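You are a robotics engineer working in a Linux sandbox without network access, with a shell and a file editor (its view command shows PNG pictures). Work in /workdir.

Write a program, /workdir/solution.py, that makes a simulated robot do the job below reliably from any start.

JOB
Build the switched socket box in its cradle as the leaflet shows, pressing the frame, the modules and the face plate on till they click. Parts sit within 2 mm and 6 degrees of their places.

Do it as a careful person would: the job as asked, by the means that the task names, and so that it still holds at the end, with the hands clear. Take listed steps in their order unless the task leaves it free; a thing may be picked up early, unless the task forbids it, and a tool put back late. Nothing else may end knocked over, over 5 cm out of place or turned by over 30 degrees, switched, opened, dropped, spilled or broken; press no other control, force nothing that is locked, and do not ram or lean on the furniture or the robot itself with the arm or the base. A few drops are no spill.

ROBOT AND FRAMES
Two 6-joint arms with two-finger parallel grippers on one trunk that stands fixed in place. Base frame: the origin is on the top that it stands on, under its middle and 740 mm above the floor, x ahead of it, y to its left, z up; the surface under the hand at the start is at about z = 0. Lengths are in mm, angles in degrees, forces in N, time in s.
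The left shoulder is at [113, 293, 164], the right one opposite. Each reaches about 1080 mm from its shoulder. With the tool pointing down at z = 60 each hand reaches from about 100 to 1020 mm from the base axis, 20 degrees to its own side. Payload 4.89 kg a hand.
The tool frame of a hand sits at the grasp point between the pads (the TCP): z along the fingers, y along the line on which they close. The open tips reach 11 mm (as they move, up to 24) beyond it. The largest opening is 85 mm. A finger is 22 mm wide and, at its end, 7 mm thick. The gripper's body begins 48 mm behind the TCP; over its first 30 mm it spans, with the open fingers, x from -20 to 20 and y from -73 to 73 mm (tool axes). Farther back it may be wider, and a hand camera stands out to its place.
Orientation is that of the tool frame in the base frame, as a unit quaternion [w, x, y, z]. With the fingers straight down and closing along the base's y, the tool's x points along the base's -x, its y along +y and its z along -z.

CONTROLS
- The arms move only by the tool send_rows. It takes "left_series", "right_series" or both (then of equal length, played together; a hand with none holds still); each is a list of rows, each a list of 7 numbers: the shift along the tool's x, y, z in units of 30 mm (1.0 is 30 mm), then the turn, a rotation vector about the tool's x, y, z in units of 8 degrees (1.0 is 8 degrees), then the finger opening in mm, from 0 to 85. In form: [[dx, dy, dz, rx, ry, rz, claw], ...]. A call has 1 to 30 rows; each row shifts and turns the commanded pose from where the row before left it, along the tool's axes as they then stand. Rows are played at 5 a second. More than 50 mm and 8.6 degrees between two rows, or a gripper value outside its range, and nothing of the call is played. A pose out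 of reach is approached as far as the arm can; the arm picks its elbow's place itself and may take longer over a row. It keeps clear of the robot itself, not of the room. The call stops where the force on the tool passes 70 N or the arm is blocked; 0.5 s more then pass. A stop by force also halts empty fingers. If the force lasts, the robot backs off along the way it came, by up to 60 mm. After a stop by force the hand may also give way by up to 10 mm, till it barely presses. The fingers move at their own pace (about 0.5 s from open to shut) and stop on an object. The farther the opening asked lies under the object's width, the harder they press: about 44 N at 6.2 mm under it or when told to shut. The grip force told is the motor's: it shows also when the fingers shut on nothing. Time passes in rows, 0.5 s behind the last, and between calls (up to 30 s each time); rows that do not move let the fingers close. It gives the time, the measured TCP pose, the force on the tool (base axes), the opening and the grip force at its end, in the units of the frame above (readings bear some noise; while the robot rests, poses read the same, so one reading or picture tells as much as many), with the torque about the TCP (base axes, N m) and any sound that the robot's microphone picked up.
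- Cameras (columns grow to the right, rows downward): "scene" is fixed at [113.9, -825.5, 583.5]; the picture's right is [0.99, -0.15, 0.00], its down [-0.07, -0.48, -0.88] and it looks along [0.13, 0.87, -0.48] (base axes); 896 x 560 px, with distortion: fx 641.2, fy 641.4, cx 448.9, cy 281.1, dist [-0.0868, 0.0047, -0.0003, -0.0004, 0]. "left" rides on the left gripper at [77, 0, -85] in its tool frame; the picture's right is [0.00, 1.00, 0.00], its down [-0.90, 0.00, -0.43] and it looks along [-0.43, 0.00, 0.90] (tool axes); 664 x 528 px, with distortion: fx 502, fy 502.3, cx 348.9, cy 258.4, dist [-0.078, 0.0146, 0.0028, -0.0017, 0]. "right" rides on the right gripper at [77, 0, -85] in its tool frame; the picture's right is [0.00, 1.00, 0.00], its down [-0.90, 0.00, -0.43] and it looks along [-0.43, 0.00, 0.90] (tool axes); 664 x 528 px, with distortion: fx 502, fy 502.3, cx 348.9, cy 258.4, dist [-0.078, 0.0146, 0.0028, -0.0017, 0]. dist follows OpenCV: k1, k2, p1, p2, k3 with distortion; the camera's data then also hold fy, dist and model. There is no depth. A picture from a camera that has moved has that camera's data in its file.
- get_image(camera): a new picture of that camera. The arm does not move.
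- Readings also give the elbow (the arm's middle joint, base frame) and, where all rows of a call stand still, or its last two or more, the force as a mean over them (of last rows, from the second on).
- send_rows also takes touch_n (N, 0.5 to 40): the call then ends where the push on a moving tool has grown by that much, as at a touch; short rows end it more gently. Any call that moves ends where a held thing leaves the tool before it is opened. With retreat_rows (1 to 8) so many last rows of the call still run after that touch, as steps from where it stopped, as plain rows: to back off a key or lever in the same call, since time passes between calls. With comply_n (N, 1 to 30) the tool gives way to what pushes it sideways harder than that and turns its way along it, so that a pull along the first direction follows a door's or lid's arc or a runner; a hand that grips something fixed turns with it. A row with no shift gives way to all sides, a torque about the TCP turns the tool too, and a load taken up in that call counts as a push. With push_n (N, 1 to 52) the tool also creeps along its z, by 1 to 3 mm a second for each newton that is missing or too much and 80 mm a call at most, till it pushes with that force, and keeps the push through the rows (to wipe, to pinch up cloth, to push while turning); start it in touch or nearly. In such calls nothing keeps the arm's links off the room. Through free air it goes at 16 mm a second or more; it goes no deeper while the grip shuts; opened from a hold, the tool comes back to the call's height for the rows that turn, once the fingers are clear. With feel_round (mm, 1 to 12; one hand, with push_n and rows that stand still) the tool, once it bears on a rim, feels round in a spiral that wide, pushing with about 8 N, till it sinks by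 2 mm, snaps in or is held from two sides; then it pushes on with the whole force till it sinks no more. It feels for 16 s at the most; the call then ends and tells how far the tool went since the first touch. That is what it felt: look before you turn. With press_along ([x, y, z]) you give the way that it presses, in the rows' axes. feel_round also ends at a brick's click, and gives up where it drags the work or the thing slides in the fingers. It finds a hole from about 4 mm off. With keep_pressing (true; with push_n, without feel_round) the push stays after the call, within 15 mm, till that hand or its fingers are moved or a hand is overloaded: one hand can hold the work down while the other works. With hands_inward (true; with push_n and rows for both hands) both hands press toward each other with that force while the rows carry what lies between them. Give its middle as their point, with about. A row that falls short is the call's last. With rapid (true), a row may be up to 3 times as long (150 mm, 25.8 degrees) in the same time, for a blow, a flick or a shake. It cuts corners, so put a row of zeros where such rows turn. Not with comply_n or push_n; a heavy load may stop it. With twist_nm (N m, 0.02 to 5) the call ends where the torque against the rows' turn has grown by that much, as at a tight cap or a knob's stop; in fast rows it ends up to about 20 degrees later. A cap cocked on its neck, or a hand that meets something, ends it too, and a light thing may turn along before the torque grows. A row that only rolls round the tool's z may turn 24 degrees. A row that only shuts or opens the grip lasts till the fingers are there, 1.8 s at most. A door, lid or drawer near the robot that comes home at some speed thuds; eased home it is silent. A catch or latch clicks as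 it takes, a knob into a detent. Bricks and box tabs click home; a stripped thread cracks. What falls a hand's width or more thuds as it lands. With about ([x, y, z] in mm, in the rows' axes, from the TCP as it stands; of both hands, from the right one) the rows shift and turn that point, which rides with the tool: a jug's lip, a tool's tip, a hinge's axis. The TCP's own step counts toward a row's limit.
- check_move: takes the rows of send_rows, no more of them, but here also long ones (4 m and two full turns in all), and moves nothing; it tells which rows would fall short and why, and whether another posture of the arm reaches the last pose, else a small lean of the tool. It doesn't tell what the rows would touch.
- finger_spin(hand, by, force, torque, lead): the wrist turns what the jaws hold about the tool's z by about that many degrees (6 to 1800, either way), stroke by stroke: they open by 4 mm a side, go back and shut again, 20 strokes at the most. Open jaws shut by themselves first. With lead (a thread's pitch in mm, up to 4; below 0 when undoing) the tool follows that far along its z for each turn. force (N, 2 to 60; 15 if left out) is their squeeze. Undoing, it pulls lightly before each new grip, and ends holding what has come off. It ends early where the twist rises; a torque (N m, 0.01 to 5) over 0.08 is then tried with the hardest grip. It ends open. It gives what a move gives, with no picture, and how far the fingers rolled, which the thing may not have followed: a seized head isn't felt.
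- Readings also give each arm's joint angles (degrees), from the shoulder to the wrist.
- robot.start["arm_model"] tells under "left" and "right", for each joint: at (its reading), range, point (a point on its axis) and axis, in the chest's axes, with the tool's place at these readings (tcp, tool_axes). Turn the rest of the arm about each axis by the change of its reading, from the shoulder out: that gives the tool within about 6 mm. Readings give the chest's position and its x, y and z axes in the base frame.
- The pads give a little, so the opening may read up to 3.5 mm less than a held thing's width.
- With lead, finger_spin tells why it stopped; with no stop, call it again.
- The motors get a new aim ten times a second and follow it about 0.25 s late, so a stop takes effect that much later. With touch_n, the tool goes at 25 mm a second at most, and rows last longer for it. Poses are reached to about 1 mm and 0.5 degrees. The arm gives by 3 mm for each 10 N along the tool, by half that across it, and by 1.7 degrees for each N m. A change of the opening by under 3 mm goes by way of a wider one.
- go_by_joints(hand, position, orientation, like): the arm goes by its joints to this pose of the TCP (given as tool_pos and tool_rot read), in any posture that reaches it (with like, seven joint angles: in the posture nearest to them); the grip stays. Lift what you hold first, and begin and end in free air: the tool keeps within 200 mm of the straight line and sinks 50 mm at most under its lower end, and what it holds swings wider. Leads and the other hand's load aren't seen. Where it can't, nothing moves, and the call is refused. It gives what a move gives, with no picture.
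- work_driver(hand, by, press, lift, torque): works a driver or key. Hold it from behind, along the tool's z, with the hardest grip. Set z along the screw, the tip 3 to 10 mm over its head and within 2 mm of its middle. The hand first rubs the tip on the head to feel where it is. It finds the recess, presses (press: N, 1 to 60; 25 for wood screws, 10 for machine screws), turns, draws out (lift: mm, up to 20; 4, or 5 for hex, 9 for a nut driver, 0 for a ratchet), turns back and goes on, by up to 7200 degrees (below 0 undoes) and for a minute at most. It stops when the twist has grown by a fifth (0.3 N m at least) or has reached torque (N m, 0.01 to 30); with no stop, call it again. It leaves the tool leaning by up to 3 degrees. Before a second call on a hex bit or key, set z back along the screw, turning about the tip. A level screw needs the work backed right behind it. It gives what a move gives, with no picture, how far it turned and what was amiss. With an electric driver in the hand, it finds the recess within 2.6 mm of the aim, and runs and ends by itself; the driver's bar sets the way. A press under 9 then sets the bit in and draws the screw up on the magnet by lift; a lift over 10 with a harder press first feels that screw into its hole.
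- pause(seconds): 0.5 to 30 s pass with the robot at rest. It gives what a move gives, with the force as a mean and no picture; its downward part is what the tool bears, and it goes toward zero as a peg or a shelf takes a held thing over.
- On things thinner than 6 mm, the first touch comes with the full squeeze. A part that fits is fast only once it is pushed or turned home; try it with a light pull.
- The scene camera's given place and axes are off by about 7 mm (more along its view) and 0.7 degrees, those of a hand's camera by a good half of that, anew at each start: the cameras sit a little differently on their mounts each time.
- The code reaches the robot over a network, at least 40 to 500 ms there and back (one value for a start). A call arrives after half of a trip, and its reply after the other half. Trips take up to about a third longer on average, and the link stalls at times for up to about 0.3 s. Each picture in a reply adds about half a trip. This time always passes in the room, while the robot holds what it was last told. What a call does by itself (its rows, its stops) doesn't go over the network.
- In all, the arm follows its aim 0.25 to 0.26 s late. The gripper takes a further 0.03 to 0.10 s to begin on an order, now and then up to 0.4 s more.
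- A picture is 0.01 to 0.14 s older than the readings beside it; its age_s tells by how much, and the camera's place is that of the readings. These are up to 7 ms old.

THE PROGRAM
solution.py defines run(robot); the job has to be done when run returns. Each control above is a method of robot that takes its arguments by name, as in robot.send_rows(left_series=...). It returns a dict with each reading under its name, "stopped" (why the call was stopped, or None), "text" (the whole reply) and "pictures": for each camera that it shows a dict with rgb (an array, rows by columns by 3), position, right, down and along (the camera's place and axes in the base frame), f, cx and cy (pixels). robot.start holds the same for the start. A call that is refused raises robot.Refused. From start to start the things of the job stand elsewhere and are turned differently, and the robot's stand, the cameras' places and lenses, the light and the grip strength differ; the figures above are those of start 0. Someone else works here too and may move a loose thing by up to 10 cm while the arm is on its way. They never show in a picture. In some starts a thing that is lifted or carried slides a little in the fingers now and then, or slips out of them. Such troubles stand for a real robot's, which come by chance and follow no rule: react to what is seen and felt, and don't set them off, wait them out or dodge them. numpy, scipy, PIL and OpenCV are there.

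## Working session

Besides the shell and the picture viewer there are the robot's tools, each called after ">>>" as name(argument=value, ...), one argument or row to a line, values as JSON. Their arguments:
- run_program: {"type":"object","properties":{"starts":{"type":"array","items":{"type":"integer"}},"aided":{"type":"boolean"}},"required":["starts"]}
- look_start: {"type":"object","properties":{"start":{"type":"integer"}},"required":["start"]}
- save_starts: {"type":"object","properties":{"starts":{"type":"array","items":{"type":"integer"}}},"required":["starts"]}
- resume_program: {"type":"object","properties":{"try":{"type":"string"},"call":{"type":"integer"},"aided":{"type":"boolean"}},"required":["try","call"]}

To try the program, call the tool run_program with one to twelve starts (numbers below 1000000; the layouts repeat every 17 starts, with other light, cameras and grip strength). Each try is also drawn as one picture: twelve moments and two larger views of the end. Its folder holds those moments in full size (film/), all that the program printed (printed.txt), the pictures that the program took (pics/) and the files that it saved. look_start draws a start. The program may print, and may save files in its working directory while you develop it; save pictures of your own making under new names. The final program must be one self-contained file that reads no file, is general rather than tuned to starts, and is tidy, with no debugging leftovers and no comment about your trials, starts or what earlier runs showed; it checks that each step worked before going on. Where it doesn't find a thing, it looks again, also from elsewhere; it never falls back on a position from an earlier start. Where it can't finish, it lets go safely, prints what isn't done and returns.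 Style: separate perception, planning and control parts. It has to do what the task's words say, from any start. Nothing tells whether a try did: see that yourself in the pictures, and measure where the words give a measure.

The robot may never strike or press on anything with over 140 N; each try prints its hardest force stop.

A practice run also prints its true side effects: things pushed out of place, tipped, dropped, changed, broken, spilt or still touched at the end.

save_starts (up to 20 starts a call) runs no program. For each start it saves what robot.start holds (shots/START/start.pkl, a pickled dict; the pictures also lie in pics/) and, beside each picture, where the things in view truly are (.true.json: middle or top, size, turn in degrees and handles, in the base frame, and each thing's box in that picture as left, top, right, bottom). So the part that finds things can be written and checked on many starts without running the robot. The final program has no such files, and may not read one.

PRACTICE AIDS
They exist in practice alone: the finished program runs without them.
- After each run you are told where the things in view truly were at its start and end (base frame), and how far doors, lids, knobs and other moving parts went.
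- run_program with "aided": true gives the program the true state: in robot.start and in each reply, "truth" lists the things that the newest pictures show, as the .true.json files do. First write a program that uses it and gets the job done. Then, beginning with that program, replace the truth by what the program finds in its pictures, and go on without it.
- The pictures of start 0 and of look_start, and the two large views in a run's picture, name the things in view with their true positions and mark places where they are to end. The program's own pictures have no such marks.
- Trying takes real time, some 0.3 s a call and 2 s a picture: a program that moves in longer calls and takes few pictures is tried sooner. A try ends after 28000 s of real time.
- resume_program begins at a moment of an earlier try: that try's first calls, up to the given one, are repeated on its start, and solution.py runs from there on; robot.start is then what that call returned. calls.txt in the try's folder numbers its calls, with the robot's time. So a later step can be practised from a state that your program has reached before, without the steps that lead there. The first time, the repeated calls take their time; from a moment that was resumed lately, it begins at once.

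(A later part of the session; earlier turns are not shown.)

```bash
cd /workdir/dev; ./L 023_start237 215 260 | cut -c1-180; echo; ./L 023_start234 405 480 | cut -c1-180 | grep -v "^ *[0-9]* [0-9]* shell"
```

```text
 243 390 sought <frame [101. 291. 3.] t0 c0.62 e0.01 s0.5>
 243 390 inspect <frame [101. 291. 3.] t0 c0.62 e0.01 s0.5>
 247 401 no way P[ 95. 247.5 108.5] z[ 0. 0.2 -1. ] h-100.1
 247 401 no way P[121.8 219.9 125.5] z[-0.1 0.3 -0.9] h-75.1
 247 401 no way P[150. 235.4 125.5] z[-0.2 0.3 -0.9] h-50.1
 247 401 examined [V247]
 247 401 no way P[ 242. -129.6 193.5] z[-0.3 0. -1. ] h180.0
 247 401 no way P[ 192. -129.6 187. ] h180.0
 247 401 no way P[ 242. -129.6 193.5] z[-0.3 0. -1. ] h180.0
 247 401 no way P[ 242.6 -129.4 193.5] z[-0.3 -0.1 -1. ] h-165.0
 247 401 no way P[ 243. -129.2 193.5] z[-0.2 -0.1 -1. ] h-150.0
 247 401 no way P[ 243.4 -128.8 193.5] z[-0.2 -0.2 -1. ] h-135.0
 247 401 no way P[ 243.7 -128.4 193.5] z[-0.1 -0.2 -1. ] h-120.0
 247 401 no way P[ 247.4 -126.6 133.6] z[-0.3 0. -1. ] h180.0
 247 401 no way P[ 214.8 -126.6 132.6] h180.0
 247 401 no way P[ 247.4 -126.6 133.6] z[-0.3 0. -1. ] h180.0
 247 401 no way P[ 247.5 -123.3 133.6] z[-0.3 -0.1 -1. ] h-165.0
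 247 401 no way P[ 246.7 -120.1 133.6] z[-0.2 -0.1 -1. ] h-150.0
 247 401 no way P[ 245.1 -117.3 133.6] z[-0.2 -0.2 -1. ] h-135.0
 247 401 no way P[ 242.8 -114.9 133.6] z[-0.1 -0.2 -1. ] h-120.0
 247 401 no way P[347.7 -2.4 321.5] z[-0.3 0. -1. ] h180.0
 247 401 no way P[265.2 -2.4 304.8] h180.0
 247 401 no way P[347.7 -2.4 321.5] z[-0.3 0. -1. ] h180.0
 247 401 no way P[349. -8.1 321.5] z[-0.3 -0.1 -1. ] h-165.0
 247 401 no way P[351.9 -13.3 321.5] z[-0.2 -0.1 -1. ] h-150.0
 247 401 no way P[355.9 -17.5 321.5] z[-0.2 -0.2 -1. ] h-135.0
 247 401 no way P[360.9 -20.6 321.5] z[-0.1 -0.2 -1. ] h-120.0
 247 401 no way P[347.7 277.6 321.5] z[-0.3 0. -1. ] h180.0
 247 401 no way P[265.2 277.6 304.8] h180.0
 247 401 no way P[347.7 277.6 321.5] z[-0.3 0. -1. ] h180.0
 247 401 no way P[349. 271.9 321.5] z[-0.3 -0.1 -1. ] h-165.0
 247 401 no way P[351.9 266.7 321.5] z[-0.2 -0.1 -1. ] h-150.0
 247 401 no way P[355.9 262.5 321.5] z[-0.2 -0.2 -1. ] h-135.0
 247 401 no way P[360.9 259.4 321.5] z[-0.1 -0.2 -1. ] h-120.0
 247 401 no way P[117.7 277.6 321.5] z[-0.3 0. -1. ] h180.0
 247 401 no way P[117.7 277.6 321.5] z[-0.3 0. -1. ] h180.0
 247 401 no way P[119. 271.9 321.5] z[-0.3 -0.1 -1. ] h-165.0
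 247 401 no way P[121.9 266.7 321.5] z[-0.2 -0.1 -1. ] h-150.0
 247 401 no way P[125.9 262.5 321.5] z[-0.2 -0.2 -1. ] h-135.0
 247 401 no way P[154.1 297.5 321.5] z[ 0.2 0.2 -1. ] h45.0
 247 401 no way P[117.7 -2.4 321.5] z[-0.3 0. -1. ] h180.0
 247 401 no way P[117.7 -2.4 321.5] z[-0.3 0. -1. ] h180.0
 247 401 no way P[119. -8.1 321.5] z[-0.3 -0.1 -1. ] h-165.0
 247 401 no way P[121.9 -13.3 321.5] z[-0.2 -0.1 -1. ] h-150.0
 247 401 no way P[125.9 -17.5 321.5] z[-0.2 -0.2 -1. ] h-135.0
 247 401 no way P[130.9 -20.6 321.5] z[-0.1 -0.2 -1. ] h-120.0
 247 401 no way P[ 117.7 -282.4 321.5] z[-0.3 0. -1. ] h180.0
 247 401 no way P[ 117.7 -282.4 321.5] z[-0.3 0. -1. ] h180.0
 247 401 no way P[ 119. -288.1 321.5] z[-0.3 -0.1 -1. ] h-165.0
 247 401 no way P[ 121.9 -293.3 321.5] z[-0.2 -0.1 -1. ] h-150.0
 247 401 no way P[ 125.9 -297.5 321.5] z[-0.2 -0.2 -1. ] h-135.0
 247 401 no way P[ 130.9 -300.6 321.5] z[-0.1 -0.2 -1. ] h-120.0
 247 401 no way P[ 347.7 -282.4 321.5] z[-0.3 0. -1. ] h180.0
 247 401 no way P[ 265.2 -282.4 304.8] h180.0
 247 401 no way P[ 347.7 -282.4 321.5] z[-0.3 0. -1. ] h180.0
 247 401 no way P[ 349. -288.1 321.5] z[-0.3 -0.1 -1. ] h-165.0
 247 401 no way P[ 351.9 -293.3 321.5] z[-0.2 -0.1 -1. ] h-150.0
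 247 401 no way P[ 355.9 -297.5 321.5] z[-0.2 -0.2 -1. ] h-135.0
 247 401 no way P[ 360.9 -300.6 321.5] z[-0.1 -0.2 -1. ] h-120.0
 247 401 no way P[ 349.8 -400.3 175.4] z[ 0.2 -0.1 -1. ] h150.0
 247 401 no way P[ 365.7 -378.6 175.4] z[ 0.2 -0.2 -1. ] h135.0
 247 401 no way P[ 386.7 -361.8 175.4] z[ 0.1 -0.2 -1. ] h120.0
 247 401 no way P[ 411.3 -351.1 175.4] z[ 0.1 -0.2 -1. ] h105.0
 247 401 no way P[ 437.9 -347. 175.4] z[ 0. -0.2 -1. ] h90.0
 247 401 no way P[ 438.5 -272.1 203.4] z[-0.3 0. -1. ] h180.0
 247 401 no way P[ 385.9 -272.1 196. ] h180.0
 247 401 no way P[ 438.5 -272.1 203.4] z[-0.3 0. -1. ] h180.0
 247 401 no way P[ 439.1 -272.4 203.4] z[-0.3 -0.1 -1. ] h-165.0
 247 401 no way P[ 439.7 -272.5 203.4] z[-0.2 -0.1 -1. ] h-150.0
 247 401 no way P[ 440.4 -272.5 203.4] z[-0.2 -0.2 -1. ] h-135.0
 247 401 no way P[ 441. -272.3 203.4] z[-0.1 -0.2 -1. ] h-120.0
 247 401 no way P[438.5 -92.1 203.4] z[-0.3 0. -1. ] h180.0
 247 401 no way P[385.9 -92.1 196. ] h180.0
 247 401 no way P[438.5 -92.1 203.4] z[-0.3 0. -1. ] h180.0
 247 401 no way P[439.1 -92.4 203.4] z[-0.3 -0.1 -1. ] h-165.0
 247 401 no way P[439.7 -92.5 203.4] z[-0.2 -0.1 -1. ] h-150.0
 247 401 no way P[440.4 -92.5 203.4] z[-0.2 -0.2 -1. ] h-135.0
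 247 401 no way P[441. -92.3 203.4] z[-0.1 -0.2 -1. ] h-120.0
 247 401 no way P[438.5 87.9 203.4] z[-0.3 0. -1. ] h180.0
 247 401 no way P[385.9 87.9 196. ] h180.0
 247 401 no way P[438.5 87.9 203.4] z[-0.3 0. -1. ] h180.0
 247 401 no way P[439.1 87.6 203.4] z[-0.3 -0.1 -1. ] h-165.0
 247 401 no way P[439.7 87.5 203.4] z[-0.2 -0.1 -1. ] h-150.0
 247 401 no way P[440.4 87.5 203.4] z[-0.2 -0.2 -1. ] h-135.0
 247 401 no way P[441. 87.7 203.4] z[-0.1 -0.2 -1. ] h-120.0
 247 401 no way P[438.5 267.9 203.4] z[-0.3 0. -1. ] h180.0
 247 401 no way P[385.9 267.9 196. ] h180.0
 247 401 no way P[438.5 267.9 203.4] z[-0.3 0. -1. ] h180.0
 247 401 no way P[439.1 267.6 203.4] z[-0.3 -0.1 -1. ] h-165.0
 247 401 no way P[439.7 267.5 203.4] z[-0.2 -0.1 -1. ] h-150.0
 247 401 no way P[440.4 267.5 203.4] z[-0.2 -0.2 -1. ] h-135.0
 247 401 no way P[441. 267.7 203.4] z[-0.1 -0.2 -1. ] h-120.0
 247 401 no way P[438.5 447.9 203.4] z[-0.3 0. -1. ] h180.0
 247 401 no way P[385.9 447.9 196. ] h180.0
 247 401 no way P[438.5 447.9 203.4] z[-0.3 0. -1. ] h180.0
 247 401 no way P[439.1 447.6 203.4] z[-0.3 -0.1 -1. ] h-165.0
 247 401 no way P[439.7 447.5 203.4] z[-0.2 -0.1 -1. ] h-150.0
 247 401 no way P[440.4 447.5 203.4] z[-0.2 -0.2 -1. ] h-135.0
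 247 401 no way P[441. 447.7 203.4] z[-0.1 -0.2 -1. ] h-120.0
 247 401 no way P[248.5 447.9 203.4] z[-0.3 0. -1. ] h180.0
 247 401 no way P[248.5 447.9 203.4] z[-0.3 0. -1. ] h180.0
 247 401 no way P[249.1 447.6 203.4] z[-0.3 -0.1 -1. ] h-165.0
 247 401 no way P[249.7 447.5 203.4] z[-0.2 -0.1 -1. ] h-150.0
 247 401 no way P[250.4 447.5 203.4] z[-0.2 -0.2 -1. ] h-135.0
 247 401 no way P[251. 447.7 203.4] z[-0.1 -0.2 -1. ] h-120.0
 247 401 no way P[248.5 267.9 203.4] z[-0.3 0. -1. ] h180.0
 247 401 no way P[195.9 267.9 196. ] h180.0
 247 401 no way P[248.5 267.9 203.4] z[-0.3 0. -1. ] h180.0
 247 401 no way P[249.1 267.6 203.4] z[-0.3 -0.1 -1. ] h-165.0
 247 401 no way P[249.7 267.5 203.4] z[-0.2 -0.1 -1. ] h-150.0
 247 401 no way P[250.4 267.5 203.4] z[-0.2 -0.2 -1. ] h-135.0
 247 401 no way P[251. 267.7 203.4] z[-0.1 -0.2 -1. ] h-120.0
 247 401 no way P[248.5 87.9 203.4] z[-0.3 0. -1. ] h180.0
 247 401 no way P[195.9 87.9 196. ] h180.0
 247 401 no way P[248.5 87.9 203.4] z[-0.3 0. -1. ] h180.0
 247 401 no way P[249.1 87.6 203.4] z[-0.3 -0.1 -1. ] h-165.0
 247 401 no way P[249.7 87.5 203.4] z[-0.2 -0.1 -1. ] h-150.0
 247 401 no way P[250.4 87.5 203.4] z[-0.2 -0.2 -1. ] h-135.0
 247 401 no way P[251. 87.7 203.4] z[-0.1 -0.2 -1. ] h-120.0
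 247 401 no way P[248.5 -92.1 203.4] z[-0.3 0. -1. ] h180.0
 247 401 no way P[195.9 -92.1 196. ] h180.0
 247 401 no way P[248.5 -92.1 203.4] z[-0.3 0. -1. ] h180.0
 247 401 no way P[249.1 -92.4 203.4] z[-0.3 -0.1 -1. ] h-165.0
 247 401 no way P[249.7 -92.5 203.4] z[-0.2 -0.1 -1. ] h-150.0
 247 401 no way P[250.4 -92.5 203.4] z[-0.2 -0.2 -1. ] h-135.0
 247 401 no way P[251. -92.3 203.4] z[-0.1 -0.2 -1. ] h-120.0
 247 401 no way P[ 248.5 -272.1 203.4] z[-0.3 0. -1. ] h180.0
 247 401 no way P[ 195.9 -272.1 196. ] h180.0
 247 401 no way P[ 248.5 -272.1 203.4] z[-0.3 0. -1. ] h180.0
 247 401 no way P[ 249.1 -272.4 203.4] z[-0.3 -0.1 -1. ] h-165.0
 247 401 no way P[ 249.7 -272.5 203.4] z[-0.2 -0.1 -1. ] h-150.0
 247 401 no way P[ 250.4 -272.5 203.4] z[-0.2 -0.2 -1. ] h-135.0
 247 401 no way P[ 251. -272.3 203.4] z[-0.1 -0.2 -1. ] h-120.0
 247 401 no way P[ 338.2 -396.7 175.4] z[-0.2 -0.1 -1. ] h30.0
 247 401 no way P[ 321.4 -375.7 175.4] z[-0.2 -0.2 -1. ] h45.0
 247 401 no way P[ 221.3 -351.1 175.4] z[ 0.1 -0.2 -1. ] h105.0
 247 401 no way P[ 247.9 -347. 175.4] z[ 0. -0.2 -1. ] h90.0
 247 401 no way P[ 274.7 -350. 175.4] z[-0.1 -0.2 -1. ] h75.0
 247 401 no way P[ 58.5 -272.1 203.4] z[-0.3 0. -1. ] h180.0
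 247 401 no way P[ 5.9 -272.1 196. ] h180.0
 247 401 no way P[ 58.5 -272.1 203.4] z[-0.3 0. -1. ] h180.0
 247 401 no way P[ 59.1 -272.4 203.4] z[-0.3 -0.1 -1. ] h-165.0
 247 401 no way P[ 59.7 -272.5 203.4] z[-0.2 -0.1 -1. ] h-150.0
 247 401 no way P[ 60.4 -272.5 203.4] z[-0.2 -0.2 -1. ] h-135.0
 247 401 no way P[ 61. -272.3 203.4] z[-0.1 -0.2 -1. ] h-120.0
 247 401 no way P[ 58.5 -92.1 203.4] z[-0.3 0. -1. ] h180.0
 247 401 no way P[ 58.5 -92.1 203.4] z[-0.3 0. -1. ] h180.0
 247 401 no way P[ 59.1 -92.4 203.4] z[-0.3 -0.1 -1. ] h-165.0
 247 401 no way P[ 59.7 -92.5 203.4] z[-0.2 -0.1 -1. ] h-150.0
 247 401 no way P[ 60.4 -92.5 203.4] z[-0.2 -0.2 -1. ] h-135.0
 247 401 no way P[ 61. -92.3 203.4] z[-0.1 -0.2 -1. ] h-120.0
 247 401 no way P[ 58.5 87.9 203.4] z[-0.3 0. -1. ] h180.0
 247 401 no way P[ 58.5 87.9 203.4] z[-0.3 0. -1. ] h180.0
 247 401 no way P[ 59.1 87.6 203.4] z[-0.3 -0.1 -1. ] h-165.0
 247 401 no way P[ 59.7 87.5 203.4] z[-0.2 -0.1 -1. ] h-150.0
 247 401 no way P[ 60.4 87.5 203.4] z[-0.2 -0.2 -1. ] h-135.0
 247 401 no way P[ 61. 87.7 203.4] z[-0.1 -0.2 -1. ] h-120.0
 247 401 no way P[ 34.7 222.1 196. ] h-120.0
 247 401 no way P[ 48. 217.2 196. ] h-105.0
 247 401 no way P[ 62.1 215.9 196. ] h-90.0
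 247 401 no way P[ 76. 218.3 196. ] z[ 0. -0. -1.] h-75.0
 247 401 no way P[ 88.8 224.2 196. ] z[ 0. -0. -1.] h-60.0
 247 401 sought None
 247 401 change_over
 247 401 no way P[-50.7 879.7 379.6] h-90.0
 247 401 SETBACK Setback('the arm found no way to its parking place')
 248 412 fetch 3
 248 412 no way P[ 235.3 -126.8 202.5] z[-0.3 0. -1. ] h180.0
 248 412 no way P[ 185.2 -126.8 196. ] h180.0
 248 412 no way P[ 236.9 -124. 202.5] z[ 0.1 -0.3 -1. ] h-75.0
 248 412 no way P[ 237.1 -124.5 202.5] z[-0. -0.3 -1. ] h-90.0
 248 412 no way P[ 237.1 -125. 202.5] z[-0.1 -0.3 -1. ] h-105.0
 248 412 no way P[ 236.9 -125.5 202.5] z[-0.1 -0.2 -1. ] h-120.0
 248 412 no way P[ 236.6 -126. 202.5] z[-0.2 -0.2 -1. ] h-135.0
 248 412 no way P[ 242. -129.6 193.5] z[-0.3 0. -1. ] h180.0
 248 412 no way P[ 192. -129.6 187. ] h180.0
 248 412 no way P[ 243.7 -126.8 193.5] z[ 0.1 -0.3 -1. ] h-75.0
 248 412 no way P[ 243.9 -127.3 193.5] z[-0. -0.3 -1. ] h-90.0
 248 412 no way P[ 243.9 -127.8 193.5] z[-0.1 -0.3 -1. ] h-105.0
 248 412 no way P[ 243.7 -128.4 193.5] z[-0.1 -0.2 -1. ] h-120.0
 248 412 no way P[ 243.4 -128.8 193.5] z[-0.2 -0.2 -1. ] h-135.0
 248 412 no way P[ 247.4 -126.6 133.6] z[-0.3 0. -1. ] h180.0
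 248 412 no way P[ 214.8 -126.6 132.6] h180.0
 248 412 no way P[ 233.6 -112.3 133.6] z[ 0.1 -0.3 -1. ] h-75.0
 248 412 no way P[ 236.9 -112.3 133.6] z[-0. -0.3 -1. ] h-90.0
 248 412 no way P[ 240. -113.2 133.6] z[-0.1 -0.3 -1. ] h-105.0
 248 412 no way P[ 242.8 -114.9 133.6] z[-0.1 -0.2 -1. ] h-120.0
 248 412 no way P[ 245.1 -117.3 133.6] z[-0.2 -0.2 -1. ] h-135.0
 248 412 no way P[347.7 -2.4 321.5] z[-0.3 0. -1. ] h180.0
 248 412 no way P[265.2 -2.4 304.8] h180.0
 248 412 no way P[383.3 -18.1 321.5] z[ 0.1 -0.2 -1. ] h-60.0
 248 412 no way P[378.1 -21. 321.5] z[ 0.1 -0.3 -1. ] h-75.0
 248 412 no way P[372.4 -22.3 321.5] z[-0. -0.3 -1. ] h-90.0
 248 412 no way P[366.5 -22.2 321.5] z[-0.1 -0.3 -1. ] h-105.0
 248 412 no way P[360.9 -20.6 321.5] z[-0.1 -0.2 -1. ] h-120.0
 248 412 no way P[347.7 277.6 321.5] z[-0.3 0. -1. ] h180.0
 248 412 no way P[265.2 277.6 304.8] h180.0
 248 412 no way P[392.2 276.5 321.5] z[ 0.3 -0.1 -1. ] h-15.0
 248 412 no way P[390.6 270.9 321.5] z[ 0.2 -0.1 -1. ] h-30.0
 248 412 no way P[387.5 265.9 321.5] z[ 0.2 -0.2 -1. ] h-45.0
 248 412 no way P[383.3 261.9 321.5] z[ 0.1 -0.2 -1. ] h-60.0
 248 412 no way P[378.1 259. 321.5] z[ 0.1 -0.3 -1. ] h-75.0
 248 412 no way P[117.7 277.6 321.5] z[-0.3 0. -1. ] h180.0
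 248 412 no way P[117.8 283.5 321.5] z[-0.3 0.1 -1. ] h165.0
 248 412 no way P[117.7 277.6 321.5] z[-0.3 0. -1. ] h180.0
 248 412 no way P[119. 271.9 321.5] z[-0.3 -0.1 -1. ] h-165.0
 248 412 no way P[119.4 289.1 321.5] z[-0.2 0.1 -1. ] h150.0
 248 412 no way P[121.9 266.7 321.5] z[-0.2 -0.1 -1. ] h-150.0
 248 412 no way P[117.7 -2.4 321.5] z[-0.3 0. -1. ] h180.0
 248 412 no way P[148.1 -21. 321.5] z[ 0.1 -0.3 -1. ] h-75.0
 248 412 no way P[142.4 -22.3 321.5] z[-0. -0.3 -1. ] h-90.0
 248 412 no way P[136.5 -22.2 321.5] z[-0.1 -0.3 -1. ] h-105.0
 248 412 no way P[130.9 -20.6 321.5] z[-0.1 -0.2 -1. ] h-120.0
 248 412 no way P[125.9 -17.5 321.5] z[-0.2 -0.2 -1. ] h-135.0
 248 412 no way P[ 117.7 -282.4 321.5] z[-0.3 0. -1. ] h180.0
 248 412 no way P[ 142.4 -302.3 321.5] z[-0. -0.3 -1. ] h-90.0
 248 412 no way P[ 136.5 -302.2 321.5] z[-0.1 -0.3 -1. ] h-105.0
 248 412 no way P[ 130.9 -300.6 321.5] z[-0.1 -0.2 -1. ] h-120.0
 248 412 no way P[ 125.9 -297.5 321.5] z[-0.2 -0.2 -1. ] h-135.0
 248 412 no way P[ 121.9 -293.3 321.5] z[-0.2 -0.1 -1. ] h-150.0
 248 412 no way P[ 347.7 -282.4 321.5] z[-0.3 0. -1. ] h180.0
 248 412 no way P[ 265.2 -282.4 304.8] h180.0
 248 412 no way P[ 378.1 -301. 321.5] z[ 0.1 -0.3 -1. ] h-75.0
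 248 412 no way P[ 372.4 -302.3 321.5] z[-0. -0.3 -1. ] h-90.0
 248 412 no way P[ 366.5 -302.2 321.5] z[-0.1 -0.3 -1. ] h-105.0
 248 412 no way P[ 360.9 -300.6 321.5] z[-0.1 -0.2 -1. ] h-120.0
 248 412 no way P[ 355.9 -297.5 321.5] z[-0.2 -0.2 -1. ] h-135.0
 248 412 no way P[ 349.8 -400.3 175.4] z[ 0.2 -0.1 -1. ] h150.0
 248 412 no way P[ 365.7 -378.6 175.4] z[ 0.2 -0.2 -1. ] h135.0
 248 412 no way P[ 386.7 -361.8 175.4] z[ 0.1 -0.2 -1. ] h120.0
 248 412 no way P[ 411.3 -351.1 175.4] z[ 0.1 -0.2 -1. ] h105.0
 248 412 no way P[ 437.9 -347. 175.4] z[ 0. -0.2 -1. ] h90.0
 248 412 no way P[ 438.5 -272.1 203.4] z[-0.3 0. -1. ] h180.0
 248 412 no way P[ 385.9 -272.1 196. ] h180.0
 248 412 no way P[ 442.4 -270.9 203.4] z[ 0.1 -0.3 -1. ] h-75.0
 248 412 no way P[ 442.1 -271.5 203.4] z[-0. -0.3 -1. ] h-90.0
 248 412 no way P[ 441.6 -272. 203.4] z[-0.1 -0.3 -1. ] h-105.0
 248 412 no way P[ 441. -272.3 203.4] z[-0.1 -0.2 -1. ] h-120.0
 248 412 no way P[ 440.4 -272.5 203.4] z[-0.2 -0.2 -1. ] h-135.0
 248 412 no way P[438.5 -92.1 203.4] z[-0.3 0. -1. ] h180.0
 248 412 no way P[385.9 -92.1 196. ] h180.0
 248 412 no way P[442.5 -90.3 203.4] z[ 0.1 -0.2 -1. ] h-60.0
 248 412 no way P[442.4 -90.9 203.4] z[ 0.1 -0.3 -1. ] h-75.0
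 248 412 no way P[442.1 -91.5 203.4] z[-0. -0.3 -1. ] h-90.0
 248 412 no way P[441.6 -92. 203.4] z[-0.1 -0.3 -1. ] h-105.0
 248 412 no way P[441. -92.3 203.4] z[-0.1 -0.2 -1. ] h-120.0
 248 412 no way P[438.5 87.9 203.4] z[-0.3 0. -1. ] h180.0
 248 412 no way P[385.9 87.9 196. ] h180.0
 248 412 no way P[442.5 90.4 203.4] z[ 0.2 -0.2 -1. ] h-45.0
 248 412 no way P[442.5 89.7 203.4] z[ 0.1 -0.2 -1. ] h-60.0
 248 412 no way P[442.4 89.1 203.4] z[ 0.1 -0.3 -1. ] h-75.0
< truncated lines 253-478 >
...-1. ] h105.0
 248 412 no way P[ 247.9 -347. 175.4] z[ 0. -0.2 -1. ] h90.0
 248 412 no way P[ 274.7 -350. 175.4] z[-0.1 -0.2 -1. ] h75.0
 248 412 no way P[ 299.7 -359.8 175.4] z[-0.1 -0.2 -1. ] h60.0
 248 412 no way P[ 321.4 -375.7 175.4] z[-0.2 -0.2 -1. ] h45.0
 248 412 no way P[ 58.5 -272.1 203.4] z[-0.3 0. -1. ] h180.0
 248 412 no way P[ 5.9 -272.1 196. ] h180.0
 248 412 no way P[ 62.1 -271.5 203.4] z[-0. -0.3 -1. ] h-90.0
 248 412 no way P[ 61.6 -272. 203.4] z[-0.1 -0.3 -1. ] h-105.0
 248 412 no way P[ 61. -272.3 203.4] z[-0.1 -0.2 -1. ] h-120.0
 248 412 no way P[ 60.4 -272.5 203.4] z[-0.2 -0.2 -1. ] h-135.0
 248 412 no way P[ 59.7 -272.5 203.4] z[-0.2 -0.1 -1. ] h-150.0
 248 412 no way P[ 58.5 -92.1 203.4] z[-0.3 0. -1. ] h180.0
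 248 412 no way P[ 62.1 -91.5 203.4] z[-0. -0.3 -1. ] h-90.0
 248 412 no way P[ 61.6 -92. 203.4] z[-0.1 -0.3 -1. ] h-105.0
 248 412 no way P[ 61. -92.3 203.4] z[-0.1 -0.2 -1. ] h-120.0
 248 412 no way P[ 60.4 -92.5 203.4] z[-0.2 -0.2 -1. ] h-135.0
 248 412 no way P[ 59.7 -92.5 203.4] z[-0.2 -0.1 -1. ] h-150.0
 248 412 no way P[ 58.5 87.9 203.4] z[-0.3 0. -1. ] h180.0
 248 412 no way P[ 62.4 89.1 203.4] z[ 0.1 -0.3 -1. ] h-75.0
 248 412 no way P[ 62.1 88.5 203.4] z[-0. -0.3 -1. ] h-90.0
 248 412 no way P[ 61.6 88. 203.4] z[-0.1 -0.3 -1. ] h-105.0
 248 412 no way P[ 61. 87.7 203.4] z[-0.1 -0.2 -1. ] h-120.0
 248 412 no way P[ 60.4 87.5 203.4] z[-0.2 -0.2 -1. ] h-135.0
 248 412 no way P[ 99.7 233.2 196. ] z[ 0. -0. -1.] h-45.0
 248 412 no way P[ 88.8 224.2 196. ] z[ 0. -0. -1.] h-60.0
 248 412 no way P[ 76. 218.3 196. ] z[ 0. -0. -1.] h-75.0
 248 412 no way P[ 62.1 215.9 196. ] h-90.0
 248 412 no way P[ 48. 217.2 196. ] h-105.0
 248 412 sought None
 248 412 change_over
 248 412 no way P[-50.7 879.7 379.6] h-90.0
 248 412 SETBACK Setback('the arm found no way to its parking place')
 248 412 fetch 3
 248 412 no way P[ 235.3 -126.8 202.5] z[-0.3 0. -1. ] h180.0
 248 412 no way P[ 185.2 -126.8 196. ] h180.0
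 248 412 no way P[ 236.9 -124. 202.5] z[ 0.1 -0.3 -1. ] h-75.0
 248 412 no way P[ 237.1 -124.5 202.5] z[-0. -0.3 -1. ] h-90.0
 248 412 no way P[ 237.1 -125. 202.5] z[-0.1 -0.3 -1. ] h-105.0
 248 412 no way P[ 236.9 -125.5 202.5] z[-0.1 -0.2 -1. ] h-120.0
 248 412 no way P[ 236.6 -126. 202.5] z[-0.2 -0.2 -1. ] h-135.0
 248 412 no way P[ 235.3 -126.8 202.5] z[-0.3 0. -1. ] h180.0
 248 412 no way P[ 185.2 -126.8 196. ] h180.0
 248 412 no way P[ 236.9 -124. 202.5] z[ 0.1 -0.3 -1. ] h-75.0
 248 412 no way P[ 237.1 -124.5 202.5] z[-0. -0.3 -1. ] h-90.0
 248 412 no way P[ 237.1 -125. 202.5] z[-0.1 -0.3 -1. ] h-105.0
 248 412 no way P[ 236.9 -125.5 202.5] z[-0.1 -0.2 -1. ] h-120.0
 248 412 no way P[ 236.6 -126. 202.5] z[-0.2 -0.2 -1. ] h-135.0
 248 412 no way P[ 235.3 -126.8 202.5] z[-0.3 0. -1. ] h180.0
 248 412 no way P[ 185.2 -126.8 196. ] h180.0
 248 412 no way P[ 236.9 -124. 202.5] z[ 0.1 -0.3 -1. ] h-75.0
 248 412 no way P[ 237.1 -124.5 202.5] z[-0. -0.3 -1. ] h-90.0
 248 412 no way P[ 237.1 -125. 202.5] z[-0.1 -0.3 -1. ] h-105.0
 248 412 no way P[ 236.9 -125.5 202.5] z[-0.1 -0.2 -1. ] h-120.0
 248 412 no way P[ 236.6 -126. 202.5] z[-0.2 -0.2 -1. ] h-135.0
 248 412 no way P[ 247.4 -126.6 133.6] z[-0.3 0. -1. ] h180.0
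 248 412 no way P[ 214.8 -126.6 132.6] h180.0
 248 412 no way P[ 233.6 -112.3 133.6] z[ 0.1 -0.3 -1. ] h-75.0
 248 412 no way P[ 236.9 -112.3 133.6] z[-0. -0.3 -1. ] h-90.0
 248 412 no way P[ 240. -113.2 133.6] z[-0.1 -0.3 -1. ] h-105.0
 248 412 no way P[ 242.8 -114.9 133.6] z[-0.1 -0.2 -1. ] h-120.0
 248 412 no way P[ 245.1 -117.3 133.6] z[-0.2 -0.2 -1. ] h-135.0
 248 412 no way P[347.7 -2.4 321.5] z[-0.3 0. -1. ] h180.0
 248 412 no way P[265.2 -2.4 304.8] h180.0
 248 412 no way P[383.3 -18.1 321.5] z[ 0.1 -0.2 -1. ] h-60.0
 248 412 no way P[378.1 -21. 321.5] z[ 0.1 -0.3 -1. ] h-75.0
 248 412 no way P[372.4 -22.3 321.5] z[-0. -0.3 -1. ] h-90.0
 248 412 no way P[366.5 -22.2 321.5] z[-0.1 -0.3 -1. ] h-105.0
 248 412 no way P[360.9 -20.6 321.5] z[-0.1 -0.2 -1. ] h-120.0
 248 412 no way P[347.7 277.6 321.5] z[-0.3 0. -1. ] h180.0
 248 412 no way P[265.2 277.6 304.8] h180.0
 248 412 no way P[392.2 276.5 321.5] z[ 0.3 -0.1 -1. ] h-15.0
 248 412 no way P[390.6 270.9 321.5] z[ 0.2 -0.1 -1. ] h-30.0
 248 412 no way P[387.5 265.9 321.5] z[ 0.2 -0.2 -1. ] h-45.0
 248 412 no way P[383.3 261.9 321.5] z[ 0.1 -0.2 -1. ] h-60.0
 248 412 no way P[378.1 259. 321.5] z[ 0.1 -0.3 -1. ] h-75.0
 248 412 no way P[117.7 277.6 321.5] z[-0.3 0. -1. ] h180.0
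 248 412 no way P[117.8 283.5 321.5] z[-0.3 0.1 -1. ] h165.0
 248 412 no way P[117.7 277.6 321.5] z[-0.3 0. -1. ] h180.0
 248 412 no way P[119. 271.9 321.5] z[-0.3 -0.1 -1. ] h-165.0
 248 412 no way P[119.4 289.1 321.5] z[-0.2 0.1 -1. ] h150.0
 248 412 no way P[121.9 266.7 321.5] z[-0.2 -0.1 -1. ] h-150.0
 248 412 no way P[117.7 -2.4 321.5] z[-0.3 0. -1. ] h180.0
 248 412 no way P[148.1 -21. 321.5] z[ 0.1 -0.3 -1. ] h-75.0
 248 412 no way P[142.4 -22.3 321.5] z[-0. -0.3 -1. ] h-90.0
 248 412 no way P[136.5 -22.2 321.5] z[-0.1 -0.3 -1. ] h-105.0
 248 412 no way P[130.9 -20.6 321.5] z[-0.1 -0.2 -1. ] h-120.0
 248 412 no way P[125.9 -17.5 321.5] z[-0.2 -0.2 -1. ] h-135.0
 248 412 no way P[ 117.7 -282.4 321.5] z[-0.3 0. -1. ] h180.0
 248 412 no way P[ 142.4 -302.3 321.5] z[-0. -0.3 -1. ] h-90.0
 248 412 no way P[ 136.5 -302.2 321.5] z[-0.1 -0.3 -1. ] h-105.0
 248 412 no way P[ 130.9 -300.6 321.5] z[-0.1 -0.2 -1. ] h-120.0
 248 412 no way P[ 125.9 -297.5 321.5] z[-0.2 -0.2 -1. ] h-135.0
 248 412 no way P[ 121.9 -293.3 321.5] z[-0.2 -0.1 -1. ] h-150.0
 248 412 no way P[ 347.7 -282.4 321.5] z[-0.3 0. -1. ] h180.0
 248 412 no way P[ 265.2 -282.4 304.8] h180.0
 248 412 no way P[ 378.1 -301. 321.5] z[ 0.1 -0.3 -1. ] h-75.0
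 248 412 no way P[ 372.4 -302.3 321.5] z[-0. -0.3 -1. ] h-90.0
 248 412 no way P[ 366.5 -302.2 321.5] z[-0.1 -0.3 -1. ] h-105.0
 248 412 no way P[ 360.9 -300.6 321.5] z[-0.1 -0.2 -1. ] h-120.0
 248 412 no way P[ 355.9 -297.5 321.5] z[-0.2 -0.2 -1. ] h-135.0
 248 412 no way P[ 349.8 -400.3 175.4] z[ 0.2 -0.1 -1. ] h150.0
 248 412 no way P[ 365.7 -378.6 175.4] z[ 0.2 -0.2 -1. ] h135.0
 248 412 no way P[ 386.7 -361.8 175.4] z[ 0.1 -0.2 -1. ] h120.0
 248 412 no way P[ 411.3 -351.1 175.4] z[ 0.1 -0.2 -1. ] h105.0
 248 412 no way P[ 437.9 -347. 175.4] z[ 0. -0.2 -1. ] h90.0
 248 412 no way P[ 438.5 -272.1 203.4] z[-0.3 0. -1. ] h180.0
 248 412 no way P[ 385.9 -272.1 196. ] h180.0
 248 412 no way P[ 442.4 -270.9 203.4] z[ 0.1 -0.3 -1. ] h-75.0
 248 412 no way P[ 442.1 -271.5 203.4] z[-0. -0.3 -1. ] h-90.0
 248 412 no way P[ 441.6 -272. 203.4] z[-0.1 -0.3 -1. ] h-105.0
 248 412 no way P[ 441. -272.3 203.4] z[-0.1 -0.2 -1. ] h-120.0
 248 412 no way P[ 440.4 -272.5 203.4] z[-0.2 -0.2 -1. ] h-135.0
 248 412 no way P[438.5 -92.1 203.4] z[-0.3 0. -1. ] h180.0
 248 412 no way P[385.9 -92.1 196. ] h180.0
 248 412 no way P[442.5 -90.3 203.4] z[ 0.1 -0.2 -1. ] h-60.0
 248 412 no way P[442.4 -90.9 203.4] z[ 0.1 -0.3 -1. ] h-75.0
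 248 412 no way P[442.1 -91.5 203.4] z[-0. -0.3 -1. ] h-90.0
 248 412 no way P[441.6 -92. 203.4] z[-0.1 -0.3 -1. ] h-105.0
 248 412 no way P[441. -92.3 203.4] z[-0.1 -0.2 -1. ] h-120.0
 248 412 no way P[438.5 87.9 203.4] z[-0.3 0. -1. ] h180.0
 248 412 no way P[385.9 87.9 196. ] h180.0
 248 412 no way P[442.5 90.4 203.4] z[ 0.2 -0.2 -1. ] h-45.0
 248 412 no way P[442.5 89.7 203.4] z[ 0.1 -0.2 -1. ] h-60.0
 248 412 no way P[442.4 89.1 203.4] z[ 0.1 -0.3 -1. ] h-75.0
 248 412 no way P[442.1 88.5 203.4] z[-0. -0.3 -1. ] h-90.0
 248 412 no way P[441.6 88. 203.4] z[-0.1 -0.3 -1. ] h-105.0
 248 412 no way P[438.5 267.9 203.4] z[-0.3 0. -1. ] h180.0
 248 412 no way P[385.9 267.9 196. ] h180.0
 248 412 no way P[442. 271.6 203.4] z[ 0.3 -0.1 -1. ] h-15.0
 248 412 no way P[442.3 271. 203.4] z[ 0.2 -0.1 -1. ] h-30.0
 248 412 no way P[442.5 270.4 203.4] z[ 0.2 -0.2 -1. ] h-45.0
 248 412 no way P[442.5 269.7 203.4] z[ 0.1 -0.2 -1. ] h-60.0
 248 412 no way P[442.4 269.1 203.4] z[ 0.1 -0.3 -1. ] h-75.0
 248 412 no way P[438.5 447.9 203.4] z[-0.3 0. -1. ] h180.0
 248 412 no way P[385.9 447.9 196. ] h180.0
 248 412 no way P[440.9 452.4 203.4] z[ 0.3 0.1 -1. ] h15.0
 248 412 no way P[441.5 452.1 203.4] z[ 0.3 -0. -1. ] h-0.0
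 248 412 no way P[442. 451.6 203.4] z[ 0.3 -0.1 -1. ] h-15.0
 248 412 no way P[442.3 451. 203.4] z[ 0.2 -0.1 -1. ] h-30.0
 248 412 no way P[442.5 450.4 203.4] z[ 0.2 -0.2 -1. ] h-45.0
 248 412 no way P[248.5 447.9 203.4] z[-0.3 0. -1. ] h180.0
 248 412 no way P[250.4 447.5 203.4] z[-0.2 -0.2 -1. ] h-135.0
 248 412 no way P[251. 447.7 203.4] z[-0.1 -0.2 -1. ] h-120.0
 248 412 no way P[249.7 447.5 203.4] z[-0.2 -0.1 -1. ] h-150.0
 248 412 no way P[251.6 448. 203.4] z[-0.1 -0.3 -1. ] h-105.0
 248 412 no way P[249.1 447.6 203.4] z[-0.3 -0.1 -1. ] h-165.0
 248 412 no way P[248.5 267.9 203.4] z[-0.3 0. -1. ] h180.0
 248 412 no way P[195.9 267.9 196. ] h180.0
 248 412 no way P[252. 271.6 203.4] z[ 0.3 -0.1 -1. ] h-15.0
 248 412 no way P[252.3 271. 203.4] z[ 0.2 -0.1 -1. ] h-30.0
 248 412 no way P[252.5 270.4 203.4] z[ 0.2 -0.2 -1. ] h-45.0
 248 412 no way P[252.5 269.7 203.4] z[ 0.1 -0.2 -1. ] h-60.0
 248 412 no way P[252.4 269.1 203.4] z[ 0.1 -0.3 -1. ] h-75.0
 248 412 no way P[248.5 87.9 203.4] z[-0.3 0. -1. ] h180.0
 248 412 no way P[195.9 87.9 196. ] h180.0
 248 412 no way P[252.5 89.7 203.4] z[ 0.1 -0.2 -1. ] h-60.0
 248 412 no way P[252.4 89.1 203.4] z[ 0.1 -0.3 -1. ] h-75.0
 248 412 no way P[252.1 88.5 203.4] z[-0. -0.3 -1. ] h-90.0
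 248 412 no way P[251.6 88. 203.4] z[-0.1 -0.3 -1. ] h-105.0
 248 412 no way P[251. 87.7 203.4] z[-0.1 -0.2 -1. ] h-120.0
 248 412 no way P[248.5 -92.1 203.4] z[-0.3 0. -1. ] h180.0
 248 412 no way P[195.9 -92.1 196. ] h180.0
 248 412 no way P[252.4 -90.9 203.4] z[ 0.1 -0.3 -1. ] h-75.0
 248 412 no way P[252.1 -91.5 203.4] z[-0. -0.3 -1. ] h-90.0
 248 412 no way P[251.6 -92. 203.4] z[-0.1 -0.3 -1. ] h-105.0
 248 412 no way P[251. -92.3 203.4] z[-0.1 -0.2 -1. ] h-120.0
 248 412 no way P[250.4 -92.5 203.4] z[-0.2 -0.2 -1. ] h-135.0
 248 412 no way P[ 248.5 -272.1 203.4] z[-0.3 0. -1. ] h180.0
 248 412 no way P[ 195.9 -272.1 196. ] h180.0
 248 412 no way P[ 252.4 -270.9 203.4] z[ 0.1 -0.3 -1. ] h-75.0
 248 412 no way P[ 252.1 -271.5 203.4] z[-0. -0.3 -1. ] h-90.0
 248 412 no way P[ 251.6 -272. 203.4] z[-0.1 -0.3 -1. ] h-105.0
 248 412 no way P[ 251. -272.3 203.4] z[-0.1 -0.2 -1. ] h-120.0
 248 412 no way P[ 250.4 -272.5 203.4] z[-0.2 -0.2 -1. ] h-135.0
 248 412 no way P[ 221.3 -351.1 175.4] z[ 0.1 -0.2 -1. ] h105.0
 248 412 no way P[ 247.9 -347. 175.4] z[ 0. -0.2 -1. ] h90.0
 248 412 no way P[ 274.7 -350. 175.4] z[-0.1 -0.2 -1. ] h75.0
 248 412 no way P[ 299.7 -359.8 175.4] z[-0.1 -0.2 -1. ] h60.0
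 248 412 no way P[ 321.4 -375.7 175.4] z[-0.2 -0.2 -1. ] h45.0
 248 412 no way P[ 58.5 -272.1 203.4] z[-0.3 0. -1. ] h180.0
 248 412 no way P[ 5.9 -272.1 196. ] h180.0
 248 412 no way P[ 62.1 -271.5 203.4] z[-0. -0.3 -1. ] h-90.0
 248 412 no way P[ 61.6 -272. 203.4] z[-0.1 -0.3 -1. ] h-105.0
 248 412 no way P[ 61. -272.3 203.4] z[-0.1 -0.2 -1. ] h-120.0
 248 412 no way P[ 60.4 -272.5 203.4] z[-0.2 -0.2 -1. ] h-135.0
 248 412 no way P[ 59.7 -272.5 203.4] z[-0.2 -0.1 -1. ] h-150.0
 248 412 no way P[ 58.5 -92.1 203.4] z[-0.3 0. -1. ] h180.0
 248 412 no way P[ 62.1 -91.5 203.4] z[-0. -0.3 -1. ] h-90.0
 248 412 no way P[ 61.6 -92. 203.4] z[-0.1 -0.3 -1. ] h-105.0
 248 412 no way P[ 61. -92.3 203.4] z[-0.1 -0.2 -1. ] h-120.0
 248 412 no way P[ 60.4 -92.5 203.4] z[-0.2 -0.2 -1. ] h-135.0
 248 412 no way P[ 59.7 -92.5 203.4] z[-0.2 -0.1 -1. ] h-150.0
 248 412 no way P[ 58.5 87.9 203.4] z[-0.3 0. -1. ] h180.0
 248 412 no way P[ 62.4 89.1 203.4] z[ 0.1 -0.3 -1. ] h-75.0
 248 412 no way P[ 62.1 88.5 203.4] z[-0. -0.3 -1. ] h-90.0
 248 412 no way P[ 61.6 88. 203.4] z[-0.1 -0.3 -1. ] h-105.0
 248 412 no way P[ 61. 87.7 203.4] z[-0.1 -0.2 -1. ] h-120.0
 248 412 no way P[ 60.4 87.5 203.4] z[-0.2 -0.2 -1. ] h-135.0
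 248 412 no way P[ 99.7 233.2 196. ] z[ 0. -0. -1.] h-45.0
 248 412 no way P[ 88.8 224.2 196. ] z[ 0. -0. -1.] h-60.0
 248 412 no way P[ 76. 218.3 196. ] z[ 0. -0. -1.] h-75.0
 248 412 no way P[ 62.1 215.9 196. ] h-90.0
 248 412 no way P[ 48. 217.2 196. ] h-105.0
 248 412 sought None
 248 412 change_over
 248 412 no way P[-50.7 879.7 379.6] h-90.0
 248 412 SETBACK Setback('the arm found no way to its parking place')
 248 412 withdraw
 248 412 no way P[219. 130.9 300. ] h-30.1
 249 434 END cpu 141 real 806

 405 588 hold V405 q0.84/0.85 in tool [ 3.2 0.5 28.5] pitch0.7 h-79.8 T[-0.5 0.7 0.8] yaw-79 tilt2
 406 590 ! row 9 (left) [] [378.7, -27.3, 51.8] [-0.6, -1.4, 1.2] 39.9
 406 590 let_go 16.0
 408 593 secure 6
 414 601 state 6 [V411 V414] ENTERED <outlet [285. -41. 46.] t1 c-0.00 e0.81 s0.9> <outlet [285. -41. 46.] t1 c-0.00 e0.83 s0.9> [-0.2 -0.2 4.1 -0.1 0.7 -0. ] T[-0.2 0. 0.8] y
 414 601 press 6
 420 615 ! row 25 (left) ['heard: snap'] [286.0, -41.4, 78.9] [-0.4, 0.6, 2.4] 28.0
 421 617 pressed True
 427 622 fetch 7
 427 622 inspect <outlet [380. -30. 22.] t0 c0.50 e0.50 s1.0>
 433 627 examined [V430 V433] <outlet [380. -31. 23.] t0 c0.90 e0.82 s1.0 I>h100.5 T[-0. 0.5 -0. ] yaw-79 tilt0
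 433 627 pick <outlet [380. -31. 23.] t0 c0.90 e0.82 s1.0 I> G(w40 g54 a0 [-2. 0. 43.])
 436 633 part V436 True [<outlet [380. -32. 23.] t1 c0.93 e0.95 s1.0>] h100.7 T[ 0.2 0. -0.2] yaw-79 tilt0
 444 642 hold V444 q0.89/0.89 in tool [ 3.6 0.5 29.2] pitch0.2 h-79.4 T[ 0.7 -0.6 0.8] yaw-79 tilt0
 444 642 picked True left 39.9
 446 646 DROP 7 [-0.9 2.3 39.9]
 448 649 SETBACK Setback('the outlet has slipped out of the fingers')
 451 652 sought None
 451 652 fetch 7
 451 652 inspect <outlet [ 537. -528. 10.] t83 c0.60 e0.34 s0.9>
 451 652 change_over
 460 674 examined [V457 V460]
 460 674 inspect <outlet [ 510. -604. 13.] t0 c0.42 e0.19 s1.0>
 466 684 examined [V463 V466]
 466 684 inspect <outlet [-78. 236. 10.] t83 c0.68 e0.32 s0.5>
 473 703 examined [V470 V473]
 473 703 inspect <switch [240. 538. 15.] t180 c0.94 e0.02 s0.4>
 473 703 change_over
 473 703 no way P[ -50.8 -879.8 379.3] h90.0
 473 703 SETBACK Setback('the arm found no way to its parking place')
 473 703 fetch 7
 473 703 inspect <switch [240. 538. 15.] t180 c0.94 e0.02 s0.4>
 473 703 change_over
 473 703 no way P[ -50.8 -879.8 379.3] h90.0
 473 703 SETBACK Setback('the arm found no way to its parking place')
 473 703 fetch 7
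 473 703 inspect <switch [240. 538. 15.] t180 c0.94 e0.02 s0.4>
 473 703 change_over
 473 703 no way P[ -50.8 -879.8 379.3] h90.0
 473 703 SETBACK Setback('the arm found no way to its parking place')
 473 703 fetch 7
 473 703 inspect <switch [240. 538. 15.] t180 c0.94 e0.02 s0.4>
 473 703 change_over
 473 703 no way P[ -50.8 -879.8 379.3] h90.0
 473 703 SETBACK Setback('the arm found no way to its parking place')
 473 703 fetch 7
 473 703 inspect <switch [240. 538. 15.] t180 c0.94 e0.02 s0.4>
 473 703 change_over
 473 703 no way P[ -50.8 -879.8 379.3] h90.0
 473 703 SETBACK Setback('the arm found no way to its parking place')
 473 703 withdraw
 473 703 no way P[ -9.5 -97.5 300. ] z[ 0. 0. -1.] h-139.9
 474 717 END cpu 174 real 1232
```

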